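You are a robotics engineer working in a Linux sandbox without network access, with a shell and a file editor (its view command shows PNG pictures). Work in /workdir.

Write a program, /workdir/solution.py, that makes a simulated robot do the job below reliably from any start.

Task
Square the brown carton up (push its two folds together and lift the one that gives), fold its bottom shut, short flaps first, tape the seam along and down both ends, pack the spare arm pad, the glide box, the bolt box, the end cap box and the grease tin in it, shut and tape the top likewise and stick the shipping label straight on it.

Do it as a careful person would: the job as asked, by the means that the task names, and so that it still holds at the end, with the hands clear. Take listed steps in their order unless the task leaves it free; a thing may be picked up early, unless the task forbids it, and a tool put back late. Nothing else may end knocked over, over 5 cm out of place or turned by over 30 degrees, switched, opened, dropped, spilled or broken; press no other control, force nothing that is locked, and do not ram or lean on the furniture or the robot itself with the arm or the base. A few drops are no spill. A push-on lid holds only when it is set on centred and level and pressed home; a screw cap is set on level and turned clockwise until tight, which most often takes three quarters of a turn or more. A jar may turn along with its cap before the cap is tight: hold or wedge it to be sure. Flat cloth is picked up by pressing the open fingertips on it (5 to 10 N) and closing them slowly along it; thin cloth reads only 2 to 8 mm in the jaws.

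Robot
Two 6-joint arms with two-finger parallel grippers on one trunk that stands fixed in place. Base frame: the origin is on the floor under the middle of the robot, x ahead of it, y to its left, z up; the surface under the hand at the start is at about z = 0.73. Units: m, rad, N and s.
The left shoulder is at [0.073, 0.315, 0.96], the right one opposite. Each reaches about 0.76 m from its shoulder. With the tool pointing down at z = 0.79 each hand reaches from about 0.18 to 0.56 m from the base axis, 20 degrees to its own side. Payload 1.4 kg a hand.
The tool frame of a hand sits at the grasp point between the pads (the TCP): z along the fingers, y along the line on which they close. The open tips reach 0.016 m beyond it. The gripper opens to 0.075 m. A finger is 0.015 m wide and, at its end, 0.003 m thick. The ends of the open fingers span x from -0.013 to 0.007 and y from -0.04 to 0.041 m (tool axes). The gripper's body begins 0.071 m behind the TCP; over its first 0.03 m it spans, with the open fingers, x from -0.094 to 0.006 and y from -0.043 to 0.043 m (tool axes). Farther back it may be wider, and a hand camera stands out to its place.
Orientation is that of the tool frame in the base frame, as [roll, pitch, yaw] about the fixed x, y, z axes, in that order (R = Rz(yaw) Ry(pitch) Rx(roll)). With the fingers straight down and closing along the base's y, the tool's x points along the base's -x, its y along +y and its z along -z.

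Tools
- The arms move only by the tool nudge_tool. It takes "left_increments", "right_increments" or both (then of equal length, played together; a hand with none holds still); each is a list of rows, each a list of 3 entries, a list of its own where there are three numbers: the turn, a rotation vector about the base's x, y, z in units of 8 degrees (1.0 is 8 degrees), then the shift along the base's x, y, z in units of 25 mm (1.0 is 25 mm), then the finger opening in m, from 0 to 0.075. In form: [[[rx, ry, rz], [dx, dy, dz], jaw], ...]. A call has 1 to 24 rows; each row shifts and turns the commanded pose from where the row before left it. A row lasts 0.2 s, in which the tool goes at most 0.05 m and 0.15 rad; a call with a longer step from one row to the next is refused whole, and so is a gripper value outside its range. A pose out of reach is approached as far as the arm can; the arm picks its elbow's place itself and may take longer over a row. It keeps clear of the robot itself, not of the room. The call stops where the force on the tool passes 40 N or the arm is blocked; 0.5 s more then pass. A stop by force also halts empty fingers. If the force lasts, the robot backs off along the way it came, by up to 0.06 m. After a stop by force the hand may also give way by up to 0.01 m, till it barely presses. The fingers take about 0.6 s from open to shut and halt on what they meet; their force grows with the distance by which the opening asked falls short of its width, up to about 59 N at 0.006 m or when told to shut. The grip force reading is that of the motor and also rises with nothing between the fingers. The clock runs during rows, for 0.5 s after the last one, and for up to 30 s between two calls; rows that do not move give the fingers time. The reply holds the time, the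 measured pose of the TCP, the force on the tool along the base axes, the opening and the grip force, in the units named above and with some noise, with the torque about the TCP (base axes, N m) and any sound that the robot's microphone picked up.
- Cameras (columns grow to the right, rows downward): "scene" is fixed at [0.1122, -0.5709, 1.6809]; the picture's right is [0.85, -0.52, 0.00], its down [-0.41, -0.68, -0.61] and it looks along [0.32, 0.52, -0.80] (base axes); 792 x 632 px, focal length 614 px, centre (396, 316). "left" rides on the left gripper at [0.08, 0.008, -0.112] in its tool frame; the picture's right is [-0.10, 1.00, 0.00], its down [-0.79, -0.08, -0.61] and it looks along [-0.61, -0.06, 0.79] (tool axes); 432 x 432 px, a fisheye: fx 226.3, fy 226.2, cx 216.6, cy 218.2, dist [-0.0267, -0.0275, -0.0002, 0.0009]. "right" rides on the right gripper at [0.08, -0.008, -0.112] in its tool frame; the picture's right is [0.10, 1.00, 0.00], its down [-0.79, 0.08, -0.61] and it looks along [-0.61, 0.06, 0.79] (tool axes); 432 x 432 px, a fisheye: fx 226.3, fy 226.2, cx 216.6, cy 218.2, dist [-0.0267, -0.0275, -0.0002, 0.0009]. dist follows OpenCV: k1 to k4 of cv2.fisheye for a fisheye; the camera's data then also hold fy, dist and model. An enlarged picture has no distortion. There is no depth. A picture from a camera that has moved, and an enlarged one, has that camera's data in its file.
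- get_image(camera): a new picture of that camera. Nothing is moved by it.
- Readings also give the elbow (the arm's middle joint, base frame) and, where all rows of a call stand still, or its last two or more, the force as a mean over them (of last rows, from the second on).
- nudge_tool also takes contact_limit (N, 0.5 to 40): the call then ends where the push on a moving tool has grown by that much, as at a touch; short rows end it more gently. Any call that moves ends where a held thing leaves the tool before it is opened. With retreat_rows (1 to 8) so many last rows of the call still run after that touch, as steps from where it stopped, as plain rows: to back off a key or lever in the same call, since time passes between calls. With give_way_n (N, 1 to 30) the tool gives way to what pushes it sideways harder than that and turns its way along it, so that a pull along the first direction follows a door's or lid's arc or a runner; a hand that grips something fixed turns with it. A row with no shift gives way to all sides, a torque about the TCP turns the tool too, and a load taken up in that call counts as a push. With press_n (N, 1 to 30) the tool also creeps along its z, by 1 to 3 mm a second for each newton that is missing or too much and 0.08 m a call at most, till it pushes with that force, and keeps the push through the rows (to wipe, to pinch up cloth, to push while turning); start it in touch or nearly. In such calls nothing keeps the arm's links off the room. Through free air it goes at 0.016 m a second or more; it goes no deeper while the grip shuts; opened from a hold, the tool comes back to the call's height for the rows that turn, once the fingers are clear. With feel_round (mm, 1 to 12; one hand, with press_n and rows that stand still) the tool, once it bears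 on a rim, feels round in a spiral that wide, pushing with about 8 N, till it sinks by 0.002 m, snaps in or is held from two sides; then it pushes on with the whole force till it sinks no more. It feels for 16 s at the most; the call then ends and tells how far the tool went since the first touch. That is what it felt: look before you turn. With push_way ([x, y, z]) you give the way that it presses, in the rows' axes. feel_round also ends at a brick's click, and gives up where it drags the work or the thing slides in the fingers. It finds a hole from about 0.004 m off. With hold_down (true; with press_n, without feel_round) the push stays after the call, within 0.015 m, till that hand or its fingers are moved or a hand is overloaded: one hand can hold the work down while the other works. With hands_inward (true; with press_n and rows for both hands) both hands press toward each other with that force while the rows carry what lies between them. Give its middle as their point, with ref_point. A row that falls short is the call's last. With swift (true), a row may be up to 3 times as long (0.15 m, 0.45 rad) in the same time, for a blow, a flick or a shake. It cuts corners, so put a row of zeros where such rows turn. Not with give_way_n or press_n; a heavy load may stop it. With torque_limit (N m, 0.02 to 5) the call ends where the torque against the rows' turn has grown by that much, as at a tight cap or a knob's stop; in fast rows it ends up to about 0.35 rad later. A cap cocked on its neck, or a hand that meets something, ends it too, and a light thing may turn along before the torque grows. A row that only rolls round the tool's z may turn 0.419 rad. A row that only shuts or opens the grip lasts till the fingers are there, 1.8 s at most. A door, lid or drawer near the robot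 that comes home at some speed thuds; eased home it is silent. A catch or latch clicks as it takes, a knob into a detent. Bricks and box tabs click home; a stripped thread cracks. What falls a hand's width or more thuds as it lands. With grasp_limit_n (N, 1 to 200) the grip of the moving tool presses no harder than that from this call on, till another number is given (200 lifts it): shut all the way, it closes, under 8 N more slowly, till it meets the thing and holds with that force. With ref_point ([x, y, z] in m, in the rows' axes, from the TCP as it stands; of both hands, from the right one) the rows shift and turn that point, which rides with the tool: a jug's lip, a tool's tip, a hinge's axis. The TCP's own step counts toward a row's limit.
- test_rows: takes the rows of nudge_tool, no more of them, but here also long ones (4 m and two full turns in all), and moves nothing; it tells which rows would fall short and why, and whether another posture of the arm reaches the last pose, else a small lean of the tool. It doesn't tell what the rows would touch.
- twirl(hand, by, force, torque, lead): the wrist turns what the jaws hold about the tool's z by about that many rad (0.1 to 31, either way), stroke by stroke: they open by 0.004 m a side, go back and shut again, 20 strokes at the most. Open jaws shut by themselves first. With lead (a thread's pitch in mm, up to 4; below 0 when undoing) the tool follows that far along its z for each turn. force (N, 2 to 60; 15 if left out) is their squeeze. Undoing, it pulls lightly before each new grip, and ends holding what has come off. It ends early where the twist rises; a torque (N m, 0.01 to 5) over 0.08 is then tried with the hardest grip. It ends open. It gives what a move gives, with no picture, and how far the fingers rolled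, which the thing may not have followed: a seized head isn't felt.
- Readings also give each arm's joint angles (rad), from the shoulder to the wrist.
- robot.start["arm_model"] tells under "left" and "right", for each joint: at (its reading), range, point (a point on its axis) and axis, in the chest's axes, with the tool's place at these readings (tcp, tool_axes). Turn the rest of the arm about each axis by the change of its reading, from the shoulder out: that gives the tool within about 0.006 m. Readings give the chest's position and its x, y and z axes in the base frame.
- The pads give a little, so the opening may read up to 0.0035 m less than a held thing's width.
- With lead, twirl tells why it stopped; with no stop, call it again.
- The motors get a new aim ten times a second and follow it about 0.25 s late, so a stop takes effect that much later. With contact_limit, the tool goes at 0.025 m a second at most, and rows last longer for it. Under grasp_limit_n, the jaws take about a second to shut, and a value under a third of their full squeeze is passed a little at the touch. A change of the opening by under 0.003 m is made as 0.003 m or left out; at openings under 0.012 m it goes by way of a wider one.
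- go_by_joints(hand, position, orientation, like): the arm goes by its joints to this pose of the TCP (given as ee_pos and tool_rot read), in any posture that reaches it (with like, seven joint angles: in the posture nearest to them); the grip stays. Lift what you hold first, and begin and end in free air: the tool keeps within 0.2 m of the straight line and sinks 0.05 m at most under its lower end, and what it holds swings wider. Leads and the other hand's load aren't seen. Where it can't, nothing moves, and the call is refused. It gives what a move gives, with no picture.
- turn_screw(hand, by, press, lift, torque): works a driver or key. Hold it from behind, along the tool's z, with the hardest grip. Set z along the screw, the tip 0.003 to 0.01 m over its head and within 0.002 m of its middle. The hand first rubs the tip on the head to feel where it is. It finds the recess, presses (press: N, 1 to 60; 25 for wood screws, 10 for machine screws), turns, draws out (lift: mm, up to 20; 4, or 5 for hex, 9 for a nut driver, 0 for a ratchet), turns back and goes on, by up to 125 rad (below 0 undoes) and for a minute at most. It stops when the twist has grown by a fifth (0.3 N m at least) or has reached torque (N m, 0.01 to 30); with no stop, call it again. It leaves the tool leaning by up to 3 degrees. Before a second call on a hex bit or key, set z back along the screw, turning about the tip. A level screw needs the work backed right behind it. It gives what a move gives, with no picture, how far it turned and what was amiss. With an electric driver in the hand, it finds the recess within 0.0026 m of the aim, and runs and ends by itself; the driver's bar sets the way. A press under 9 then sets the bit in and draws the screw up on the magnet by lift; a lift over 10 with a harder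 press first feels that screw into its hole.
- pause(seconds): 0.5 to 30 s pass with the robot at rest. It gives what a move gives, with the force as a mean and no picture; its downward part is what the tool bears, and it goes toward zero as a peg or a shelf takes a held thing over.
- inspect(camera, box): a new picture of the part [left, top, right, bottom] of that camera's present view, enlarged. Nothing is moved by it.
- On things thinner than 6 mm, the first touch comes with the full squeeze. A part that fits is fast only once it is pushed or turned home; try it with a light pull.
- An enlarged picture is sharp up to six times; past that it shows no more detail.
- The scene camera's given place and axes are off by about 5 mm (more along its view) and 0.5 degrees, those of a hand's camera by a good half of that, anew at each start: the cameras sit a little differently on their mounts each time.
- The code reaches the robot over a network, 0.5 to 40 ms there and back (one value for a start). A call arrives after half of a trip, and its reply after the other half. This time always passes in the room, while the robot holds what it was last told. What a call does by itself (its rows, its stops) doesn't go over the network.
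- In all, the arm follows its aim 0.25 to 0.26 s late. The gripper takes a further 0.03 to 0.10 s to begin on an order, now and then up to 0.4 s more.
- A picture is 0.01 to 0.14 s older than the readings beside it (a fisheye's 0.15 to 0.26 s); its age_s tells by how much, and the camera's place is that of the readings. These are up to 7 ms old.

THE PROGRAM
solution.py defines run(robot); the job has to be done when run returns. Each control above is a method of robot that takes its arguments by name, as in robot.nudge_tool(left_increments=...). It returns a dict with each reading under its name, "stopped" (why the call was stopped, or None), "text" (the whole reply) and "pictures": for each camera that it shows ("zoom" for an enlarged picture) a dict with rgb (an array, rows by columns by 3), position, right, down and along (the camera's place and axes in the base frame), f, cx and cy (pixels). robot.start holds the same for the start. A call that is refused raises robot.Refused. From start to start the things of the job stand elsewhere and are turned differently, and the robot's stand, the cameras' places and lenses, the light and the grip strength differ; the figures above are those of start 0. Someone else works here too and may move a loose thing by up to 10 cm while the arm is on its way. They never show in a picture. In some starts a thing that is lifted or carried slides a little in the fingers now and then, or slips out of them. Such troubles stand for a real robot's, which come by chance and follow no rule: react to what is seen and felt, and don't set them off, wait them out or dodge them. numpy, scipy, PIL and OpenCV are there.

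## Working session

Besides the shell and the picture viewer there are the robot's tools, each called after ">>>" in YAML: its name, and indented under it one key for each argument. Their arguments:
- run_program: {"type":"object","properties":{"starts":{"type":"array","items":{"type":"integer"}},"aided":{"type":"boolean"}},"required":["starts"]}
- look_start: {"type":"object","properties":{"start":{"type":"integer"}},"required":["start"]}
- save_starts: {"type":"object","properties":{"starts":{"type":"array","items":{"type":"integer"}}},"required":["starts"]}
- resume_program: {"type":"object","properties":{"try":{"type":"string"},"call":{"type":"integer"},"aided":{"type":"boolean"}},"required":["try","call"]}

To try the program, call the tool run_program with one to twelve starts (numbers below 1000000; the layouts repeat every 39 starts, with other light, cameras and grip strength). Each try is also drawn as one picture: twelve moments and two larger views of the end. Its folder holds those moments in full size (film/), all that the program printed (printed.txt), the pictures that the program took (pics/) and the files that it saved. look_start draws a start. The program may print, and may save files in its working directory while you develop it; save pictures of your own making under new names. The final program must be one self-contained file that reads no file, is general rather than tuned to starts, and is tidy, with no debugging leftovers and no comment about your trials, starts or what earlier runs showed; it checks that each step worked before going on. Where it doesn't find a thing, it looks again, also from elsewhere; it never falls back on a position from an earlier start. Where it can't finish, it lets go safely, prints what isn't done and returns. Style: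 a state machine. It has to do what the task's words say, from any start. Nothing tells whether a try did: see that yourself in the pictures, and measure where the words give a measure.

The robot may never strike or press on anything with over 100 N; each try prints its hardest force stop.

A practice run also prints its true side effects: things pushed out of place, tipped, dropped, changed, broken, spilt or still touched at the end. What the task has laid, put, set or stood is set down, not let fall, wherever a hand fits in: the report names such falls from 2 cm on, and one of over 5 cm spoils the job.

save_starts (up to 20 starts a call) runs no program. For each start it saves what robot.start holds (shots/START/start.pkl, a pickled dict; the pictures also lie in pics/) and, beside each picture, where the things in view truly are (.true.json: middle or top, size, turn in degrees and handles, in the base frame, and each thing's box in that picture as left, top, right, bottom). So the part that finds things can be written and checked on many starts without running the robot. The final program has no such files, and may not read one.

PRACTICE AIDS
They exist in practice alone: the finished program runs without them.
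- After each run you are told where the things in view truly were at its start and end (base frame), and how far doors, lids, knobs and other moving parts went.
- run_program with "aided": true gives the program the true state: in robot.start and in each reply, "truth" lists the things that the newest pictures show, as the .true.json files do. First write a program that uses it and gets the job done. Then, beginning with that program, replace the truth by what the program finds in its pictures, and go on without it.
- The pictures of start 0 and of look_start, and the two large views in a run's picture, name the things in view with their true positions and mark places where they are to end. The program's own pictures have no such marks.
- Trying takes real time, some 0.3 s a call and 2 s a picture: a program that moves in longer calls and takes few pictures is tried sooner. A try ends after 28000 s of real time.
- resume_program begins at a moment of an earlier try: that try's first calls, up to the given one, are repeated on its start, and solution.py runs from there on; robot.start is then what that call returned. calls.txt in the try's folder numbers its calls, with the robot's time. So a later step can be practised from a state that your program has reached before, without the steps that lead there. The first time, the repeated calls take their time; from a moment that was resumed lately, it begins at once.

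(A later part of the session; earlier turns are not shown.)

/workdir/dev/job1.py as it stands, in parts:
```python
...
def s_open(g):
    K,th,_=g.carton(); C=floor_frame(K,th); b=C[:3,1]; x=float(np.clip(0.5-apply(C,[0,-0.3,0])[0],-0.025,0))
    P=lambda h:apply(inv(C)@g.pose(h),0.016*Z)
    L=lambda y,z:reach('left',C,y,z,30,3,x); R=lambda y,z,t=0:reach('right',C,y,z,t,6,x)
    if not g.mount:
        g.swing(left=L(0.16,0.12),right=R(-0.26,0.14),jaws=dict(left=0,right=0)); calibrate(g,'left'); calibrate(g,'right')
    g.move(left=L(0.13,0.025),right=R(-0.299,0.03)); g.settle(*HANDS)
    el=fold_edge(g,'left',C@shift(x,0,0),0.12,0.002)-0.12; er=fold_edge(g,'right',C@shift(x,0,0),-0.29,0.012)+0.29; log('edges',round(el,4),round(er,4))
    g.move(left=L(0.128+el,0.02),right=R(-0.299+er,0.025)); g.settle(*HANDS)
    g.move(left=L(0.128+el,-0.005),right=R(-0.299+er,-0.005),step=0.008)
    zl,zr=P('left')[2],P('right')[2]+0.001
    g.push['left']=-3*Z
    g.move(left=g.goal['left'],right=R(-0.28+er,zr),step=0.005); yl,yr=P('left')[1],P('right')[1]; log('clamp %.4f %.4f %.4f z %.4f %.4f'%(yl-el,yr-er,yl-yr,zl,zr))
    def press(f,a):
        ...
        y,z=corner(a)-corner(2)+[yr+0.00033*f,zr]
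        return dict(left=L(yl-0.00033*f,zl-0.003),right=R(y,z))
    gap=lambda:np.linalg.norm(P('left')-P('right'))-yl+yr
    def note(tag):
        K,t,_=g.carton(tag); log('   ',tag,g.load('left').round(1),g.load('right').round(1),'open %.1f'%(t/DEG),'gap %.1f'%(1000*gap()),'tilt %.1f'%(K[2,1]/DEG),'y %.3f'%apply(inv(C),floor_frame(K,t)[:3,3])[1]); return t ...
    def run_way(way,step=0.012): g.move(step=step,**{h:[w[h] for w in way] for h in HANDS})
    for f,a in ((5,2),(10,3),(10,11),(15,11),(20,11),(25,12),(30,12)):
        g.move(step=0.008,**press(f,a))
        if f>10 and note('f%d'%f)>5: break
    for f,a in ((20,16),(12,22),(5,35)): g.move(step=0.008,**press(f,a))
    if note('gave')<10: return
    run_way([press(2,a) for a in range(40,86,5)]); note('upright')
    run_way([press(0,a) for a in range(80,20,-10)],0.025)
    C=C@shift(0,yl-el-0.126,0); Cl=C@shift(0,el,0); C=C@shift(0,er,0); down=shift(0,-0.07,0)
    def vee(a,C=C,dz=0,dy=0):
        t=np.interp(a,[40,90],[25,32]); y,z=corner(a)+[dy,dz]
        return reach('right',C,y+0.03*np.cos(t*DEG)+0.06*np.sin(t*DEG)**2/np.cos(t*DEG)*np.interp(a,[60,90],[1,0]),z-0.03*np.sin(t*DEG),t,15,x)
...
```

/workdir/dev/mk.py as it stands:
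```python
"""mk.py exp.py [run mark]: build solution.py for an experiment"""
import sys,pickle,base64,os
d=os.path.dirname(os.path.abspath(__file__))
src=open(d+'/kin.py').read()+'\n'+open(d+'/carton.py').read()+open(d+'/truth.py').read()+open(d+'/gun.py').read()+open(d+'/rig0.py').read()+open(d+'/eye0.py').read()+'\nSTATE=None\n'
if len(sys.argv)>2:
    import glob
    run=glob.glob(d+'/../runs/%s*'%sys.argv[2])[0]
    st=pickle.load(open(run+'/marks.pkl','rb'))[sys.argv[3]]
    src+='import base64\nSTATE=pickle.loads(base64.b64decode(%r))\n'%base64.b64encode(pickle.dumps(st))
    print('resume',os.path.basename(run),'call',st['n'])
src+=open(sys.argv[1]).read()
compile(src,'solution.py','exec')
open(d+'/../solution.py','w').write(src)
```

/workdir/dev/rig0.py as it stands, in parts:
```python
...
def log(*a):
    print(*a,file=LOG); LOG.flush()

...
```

View /workdir/view/m.png

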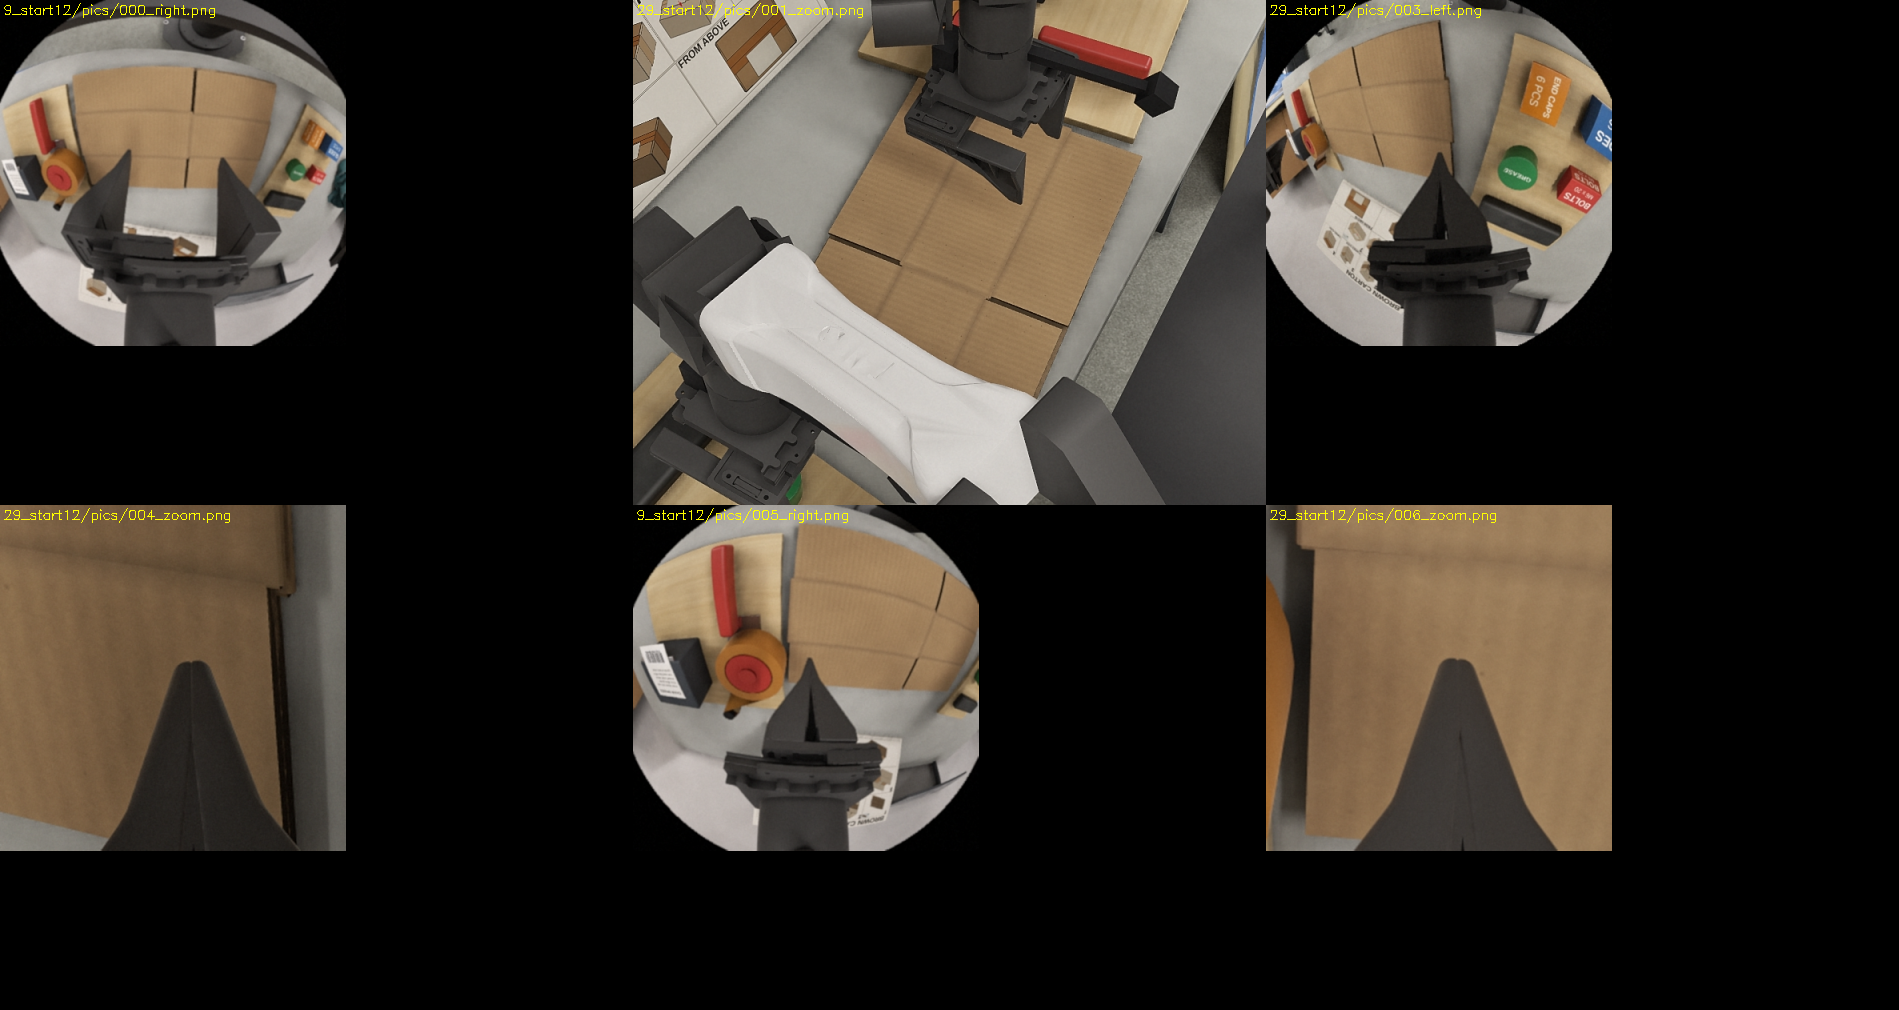

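```bash
cd /workdir
python3 - <<'E'
s=open('/workdir/dev/job1.py').read()
s=s.replace("left=L(0.16,0.12),right=R(-0.26,0.14)","left=L(0.12,0.07),right=R(-0.23,0.08)")
s=s.replace("        if f>10 and note","        if gap()<-0.012-0.001*f: log('slip'); return\n        if f>10 and note")
open('/workdir/dev/job1.py','w').write(s)
E
python3 dev/mk.py dev/job1.py
```

```text
(no output)
```

>>> run_program:
  starts: [5]
  aided: true

```text
start 5: the program ran to its end; ended at 64 s after 48 calls; force stops 0; side effects: none; picture: runs/030_start5/film.png
truly, at the start (base frame, m): brown carton middle [0.44, 0.025, 0.732], turned -90.0 degrees; spare arm pad middle [0.52, 0.318, 0.754], turned 90.0 degrees; brown carton inside top [0.395, 0.025, 0.818], turned -90.0 degrees; glide box middle [0.73, 0.278, 0.761], turned 90.0 degrees; bolt box middle [0.635, 0.273, 0.757], turned 90.0 degrees; end cap box middle [0.73, 0.373, 0.759], turned 180.0 degrees; grease tin middle [0.625, 0.368, 0.757], turned 90.0 degrees; shipping label middle [0.535, -0.515, 0.817], turned -90.0 degrees; brown carton back bottom flap middle [0.346, -0.145, 0.742], turned to 0.0 degrees (shut 90.0, open 0.0); brown carton front bottom flap middle [0.346, 0.025, 0.732], turned to 0.0 degrees (shut 90.0, open 0.0); brown carton back wall middle [0.44, -0.145, 0.742], turned to 178.0 degrees (shut 90.0, open 0.0); brown carton left bottom flap middle [0.35, 0.06, 0.739], turned to 0.0 degrees (shut 90.0, open 0.0); brown carton left wall middle [0.44, 0.06, 0.739], turned to 2.0 degrees (shut 90.0, open 0.0); brown carton back top flap middle [0.534, -0.145, 0.742], turned to 0.0 degrees (shut 90.0, open 0.0); brown carton front top flap middle [0.534, 0.025, 0.732],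 turned to 0.0 degrees (shut 90.0, open 0.0); brown carton left top flap middle [0.53, 0.06, 0.739], turned to 0.0 degrees (shut 90.0, open 0.0)
truly, at the end (base frame, m): brown carton middle [0.44, 0.095, 0.732], turned -90.0 degrees; spare arm pad middle [0.52, 0.318, 0.754], turned 90.0 degrees; brown carton inside top [0.396, 0.095, 0.818], turned -90.0 degrees; glide box middle [0.73, 0.278, 0.761], turned 90.0 degrees; bolt box middle [0.635, 0.273, 0.757], turned 90.0 degrees; end cap box middle [0.73, 0.373, 0.759], turned 180.0 degrees; grease tin middle [0.625, 0.368, 0.757], turned 90.0 degrees; shipping label middle [0.535, -0.515, 0.817], turned -90.0 degrees; brown carton back wall middle [0.441, -0.049, 0.824], turned to 148.5 degrees (shut 90.0, open 0.0); brown carton back bottom flap middle [0.347, -0.05, 0.824], turned to 0.0 degrees (shut 90.0, open 0.0); brown carton back top flap middle [0.535, -0.049, 0.824], turned to 0.0 degrees (shut 90.0, open 0.0); brown carton left wall middle [0.44, 0.144, 0.78], turned to 31.5 degrees (shut 90.0, open 0.0); brown carton left bottom flap middle [0.35, 0.143, 0.78], turned to 0.0 degrees (shut 90.0, open 0.0); brown carton left top flap middle [0.53, 0.144, 0.78], turned to 0.0 degrees (shut 90.0, open 0.0); brown carton right bottom flap middle [0.351, -0.099, 0.776], turned to -0.0 degrees (shut 90.0, open 0.0); brown carton front bottom flap middle [0.346, 0.095, 0.732], turned to 0.1 degrees (shut 90.0, open 0.0)
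truly, parts that move: brown carton back bottom flap turns from 90 (shut) to 0 (open) degrees: 0 at the start, 0 to 0 on the way, 0 at the end; brown carton front bottom flap turns from 90 (shut) to 0 (open) degrees: 0 at the start, 0 to 0.1 on the way, 0.1 at the end; brown carton back wall turns from 90 (shut) to 0 (open) degrees: 178 at the start, 90.2 to 178 on the way, 148.5 at the end; brown carton left bottom flap turns from 90 (shut) to 0 (open) degrees: 0 at the start, 0 to 0 on the way, 0 at the end; brown carton left wall turns from 90 (shut) to 0 (open) degrees: 2 at the start, 2 to 89.8 on the way, 31.5 at the end; brown carton back top flap turns from 90 (shut) to 0 (open) degrees: 0 at the start, 0 to 0 on the way, 0 at the end; brown carton front top flap turns from 90 (shut) to 0 (open) degrees: 0 at the start, 0 to 0 on the way, 0 at the end; brown carton left top flap turns from 90 (shut) to 0 (open) degrees: 0 at the start, 0 to 0 on the way, 0 at the end
```

```bash
cd /workdir; dev/l 1 120
```

```text
/workdir/runs/030_start5
mount left [-0.848 -0.196 -0.493]
mount right [-0.809  0.922 -0.516]
edges -0.0002 -0.0002
clamp 0.1282 -0.2847 0.4129 z 0.0020 0.0008
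    f15 [  0.6 -16.8  -6.9] [ 0.3 15.3  1.3] open 8.2 gap -11.7 tilt 0.0 y 0.008
    gave [-0.  -5.7 -5.3] [0.2 5.9 1.4] open 31.5 gap -19.6 tilt 0.2 y 0.007
    upright [-0.  -2.6 -4.9] [-0.2  2.4 -2.1] open 85.7 gap -103.9 tilt 0.6 y 0.004
    90 [-0.  -1.3 -5.4] [ 0.9  2.4 -4. ] open 89.8 gap -135.3 tilt 1.0 y 0.004
    leftoff [-0.1 -0.2 -0.2] [-0.1  1.5 -4.8] open 88.9 gap -71.0 tilt 0.1 y -0.057
    112 [ 0.1 -0.5 -0.6] [ 0.1 -0.2  0.1] open 31.5 gap -182.9 tilt 0.1 y 0.069
    over [ 0.2 -0.6 -0.9] [ 0.2  0.2 -0.3] open 31.5 gap -230.5 tilt 0.1 y 0.069
    free [ 0.3 -0.8 -1.2] [-0.2  0.3  0.4] open 31.5 gap -151.2 tilt 0.1 y 0.069
MARK stand call 48
```

```bash
cd /workdir; ls; ls dev; wc -l dev/*.py
```

```text
dev
pics
runs
shots
solution.py
start0
view
carton.py
e1.py
e10.py
e11.py
e2.py
e3.py
e4.py
e5.py
e6.py
e7.py
e8.py
e9.py
eye0.py
fit1.py
fit2.py
gun.py
job0.py
job1.py
kin.py
l
mk.py
montage.py
ov.py
rig0.py
scan1.py
scan2.py
scan3.py
scan4.py
scan5.py
scan6.py
truth.py
v
   28 dev/carton.py
   18 dev/e1.py
   38 dev/e10.py
   40 dev/e11.py
   20 dev/e2.py
   25 dev/e3.py
   22 dev/e4.py
   20 dev/e5.py
   17 dev/e6.py
    7 dev/e7.py
   36 dev/e8.py
   35 dev/e9.py
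   26 dev/eye0.py
   18 dev/fit1.py
   43 dev/fit2.py
    5 dev/gun.py
   62 dev/job0.py
   76 dev/job1.py
  105 dev/kin.py
   13 dev/mk.py
   15 dev/montage.py
   30 dev/ov.py
  142 dev/rig0.py
   20 dev/scan1.py
   20 dev/scan2.py
   16 dev/scan3.py
   14 dev/scan4.py
   16 dev/scan5.py
   16 dev/scan6.py
   22 dev/truth.py
  965 total
```

```bash
cd /workdir; cat dev/kin.py dev/carton.py dev/truth.py dev/gun.py
```

```text
import numpy as np
import cv2
from scipy.spatial.transform import Rotation

HANDS = ('left', 'right')
X, Y, Z = np.eye(3)
DEG = np.pi / 180
SHOULDER = {'left': np.array([0.06, 0.3, 0.96]), 'right': np.array([0.06, -0.3, 0.96])}
SHOULDER_OUT, UPPER_ARM, FOREARM, FOREARM_BEND = 0.02, 0.264, 0.2522, 0.2402
WRIST_LINK, HAND_LENGTH, FINGER_OFFSET = 0.074, 0.1662, 0.044
JOINT_LOW = np.array([-2.5, -1.536, 0.035, -1.536, -1.536, -2.059])
JOINT_HIGH = np.array([2.5, 2.059, 3.054, 1.536, 1.536, 2.059])


def vec(*a):
    return np.array(a, float)


def unit(v):
    return np.asarray(v, float) / np.linalg.norm(v)


def rot(v):
    return cv2.Rodrigues(np.asarray(v, float))[0]


def rotvec(R):
    return Rotation.from_matrix(R).as_rotvec()


def frame(R, p):
    T = np.eye(4)
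    T[:3, :3], T[:3, 3] = R, p
    return T


def shift(*v):
    return frame(np.eye(3), vec(*v).ravel())


def turn(v, about=(0, 0, 0)):
    R = rot(v)
    return frame(R, np.asarray(about) - R @ about)


def inv(T):
    return frame(T[:3, :3].T, -T[:3, :3].T @ T[:3, 3])


def apply(T, P):
    return np.asarray(P, float) @ T[:3, :3].T + T[:3, 3]


def tool(p, z, x):
    """Tool frame at p with the fingers along z and the camera side toward x."""
    z = unit(z)
    x = unit(x - np.dot(x, z) * z)
    return frame(np.column_stack([x, np.cross(z, x), z]), p)


def blend(A, B, s):
    return frame(rot(s * rotvec(B[:3, :3] @ A[:3, :3].T)) @ A[:3, :3], A[:3, 3] + s * (B[:3, 3] - A[:3, 3]))


def forward(hand, q):
    """Tool frame, and a point and an axis for each joint."""
    e, n = vec(np.cos(q[0]), np.sin(q[0]), 0), vec(-np.sin(q[0]), np.cos(q[0]), 0)
    way = lambda a: np.sin(a) * e + np.cos(a) * Z
    shoulder = SHOULDER[hand] + SHOULDER_OUT * e
    elbow = shoulder + UPPER_ARM * way(q[1])
    wrist = elbow + FOREARM * way(q[1] + q[2] - FOREARM_BEND)
    d, m = way(q[1] + q[2] + q[3]), way(q[1] + q[2] + q[3] + np.pi / 2)
    knuckle = wrist + WRIST_LINK * d
    z = np.cos(q[4]) * d + np.sin(q[4]) * n
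    y = np.cos(q[4]) * n - np.sin(q[4]) * d
    x, y = np.cos(q[5]) * m + np.sin(q[5]) * y, np.cos(q[5]) * y - np.sin(q[5]) * m
    T = frame(np.column_stack([x, y, z]), knuckle + HAND_LENGTH * z + FINGER_OFFSET * x)
    return T, np.array([SHOULDER[hand], shoulder, elbow, wrist, knuckle, knuckle]), np.array([Z, n, n, n, -m, z])


def inverse(hand, T):
    """Joint angles for a tool frame, and their margin to the nearest limit (below 0: out of reach)."""
    x, z = T[:3, 0], T[:3, 2]
    k = T[:3, 3] - HAND_LENGTH * z - FINGER_OFFSET * x - SHOULDER[hand]
    pan = np.arctan2(k[1], k[0])
    e, n = vec(np.cos(pan), np.sin(pan), 0), vec(-np.sin(pan), np.cos(pan), 0)
    side = np.arcsin(np.clip(z @ n, -1, 1))
    pitch = (np.arctan2(z @ e, z[2]) + 1.0) % (2 * np.pi) - 1.0
    d, m = np.sin(pitch) * e + np.cos(pitch) * Z, np.cos(pitch) * e - np.sin(pitch) * Z
    roll = np.arctan2(x @ (np.cos(side) * n - np.sin(side) * d), x @ m)
    r, h = k @ e - SHOULDER_OUT - WRIST_LINK * np.sin(pitch), k[2] - WRIST_LINK * np.cos(pitch)
    c = (r * r + h * h - UPPER_ARM ** 2 - FOREARM ** 2) / (2 * UPPER_ARM * FOREARM)
    bend = np.arccos(np.clip(c, -1, 1))
    lift = np.arctan2(r, h) - np.arctan2(FOREARM * np.sin(bend), UPPER_ARM + FOREARM * np.cos(bend))
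    q = vec(pan, lift, bend + FOREARM_BEND, pitch - lift - bend - FOREARM_BEND, side, roll)
    return q, min((q - JOINT_LOW).min(), (JOINT_HIGH - q).min(), 2.5 * (0.985 - c))


def jacobian(hand, q):
    T, points, axes = forward(hand, q)
    return np.vstack([np.cross(axes, T[:3, 3] - points).T, axes.T])


def read_pose(reply, hand):
    return frame(Rotation.from_euler('xyz', reply[hand + '_tool_rot']).as_matrix(), reply[hand + '_ee_pos'])


TABLE = 0.73
LENGTH, WIDTH, CARD, FLAP = 0.24, 0.17, 0.004, 0.086
CREASE = {'front': 0.051, 'back': 0.051, 'left': 0.047, 'right': 0.047}
WALLS = ('front', 'left', 'back', 'right')
SIDE = {'left': 1, 'right': -1}


def wall_frames(opening):
    """Each wall's frame in the carton's: x along the tube, y along the wall, z inward, at its middle.

    The carton's frame sits mid-tube, x toward the top, y toward the left wall, z toward the back wall."""
    rise = WIDTH * vec(0, -np.cos(opening), np.sin(opening))
    corners = np.array([-LENGTH * Y - rise, LENGTH * Y - rise, LENGTH * Y + rise, -LENGTH * Y + rise]) / 2
    frames = {}
    for name, a, b in zip(WALLS, corners, np.roll(corners, -1, 0)):
        along = unit(b - a)
        inward = np.cross(X, along)
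        frames[name] = frame(np.column_stack([X, along, inward]), (a + b) / 2 - inward * CARD / 2)
    return frames


def flap_frame(wall, name, end, angle):
    """Frame on a flap's crease (end: -1 bottom, 1 top): x toward its free edge, z toward its inner face."""
    out = end * np.cos(angle) * X + np.sin(angle) * Z
    inward = np.cos(angle) * Z - end * np.sin(angle) * X
    return wall @ frame(np.column_stack([out, np.cross(inward, out), inward]), end * CREASE[name] * X)

def truth_carton(things, old=None):
    """(K, opening, flaps) from a truth list"""
    T={t['name'][13:]:t for t in things if t['name'].startswith('brown carton')}
    th=[T[w+' wall']['now'] for w in('left','right') if w+' wall' in T]+[180-T[w+' wall']['now'] for w in('back',) if w+' wall' in T]
    th=np.mean(th)*DEG if th else old[1]
    W=wall_frames(th); A=[];B=[]; fl=dict(old[2]) if old else {}
    for w in WALLS:
        t=T.get(w+' wall') if w!='front' else T.get('')
        if t: A.append(W[w][:3,3]); B.append(t['centre'])
        for e,n in((-1,'bottom'),(1,'top')):
            t=T.get(f'{w} {n} flap')
            if t:
                F=flap_frame(W[w],w,e,t['now']*DEG); fl[w,e]=t['now']
                A+=[F[:3,3],apply(F,[FLAP/2,0,0]),F[:3,3]+0.1*np.cross(F[:3,0],F[:3,2])]; B+=[t['pivot'],t['centre'],vec(*t['pivot'])+0.1*vec(*t['axis'])]
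    if len(A)<3: return old
    A,B=np.array(A),np.array(B,float); a,b=A.mean(0),B.mean(0)
    R=Rotation.align_vectors(B-b,A-a)[0].as_matrix(); K=frame(R,b-R@a)
    return K,th,fl,np.abs(apply(K,A)-B).max()
def show_carton(c):
    K,th,fl=c[:3]
    return 'K %s a%s b%s open %.0f '%(K[:3,3],K[:3,0].round(2),K[:3,1].round(2),th/DEG)+' '.join(n+':'+'/'.join('%.0f'%fl[w,e] if (w,e) in fl else '?' for w in WALLS) for e,n in((-1,'bot'),(1,'top')))
ROLLER=vec(0.1415,-0.0505,0)
def gun_pose(p,nose,alpha):
    """gun frame with the roller's centre at p, nose heading `nose` (angle), pitched down by alpha"""
    R=rot(Z*nose)@rot(Y*alpha*DEG)@rot(X*np.pi/2)
    return frame(R,vec(*p)-R@ROLLER)
```

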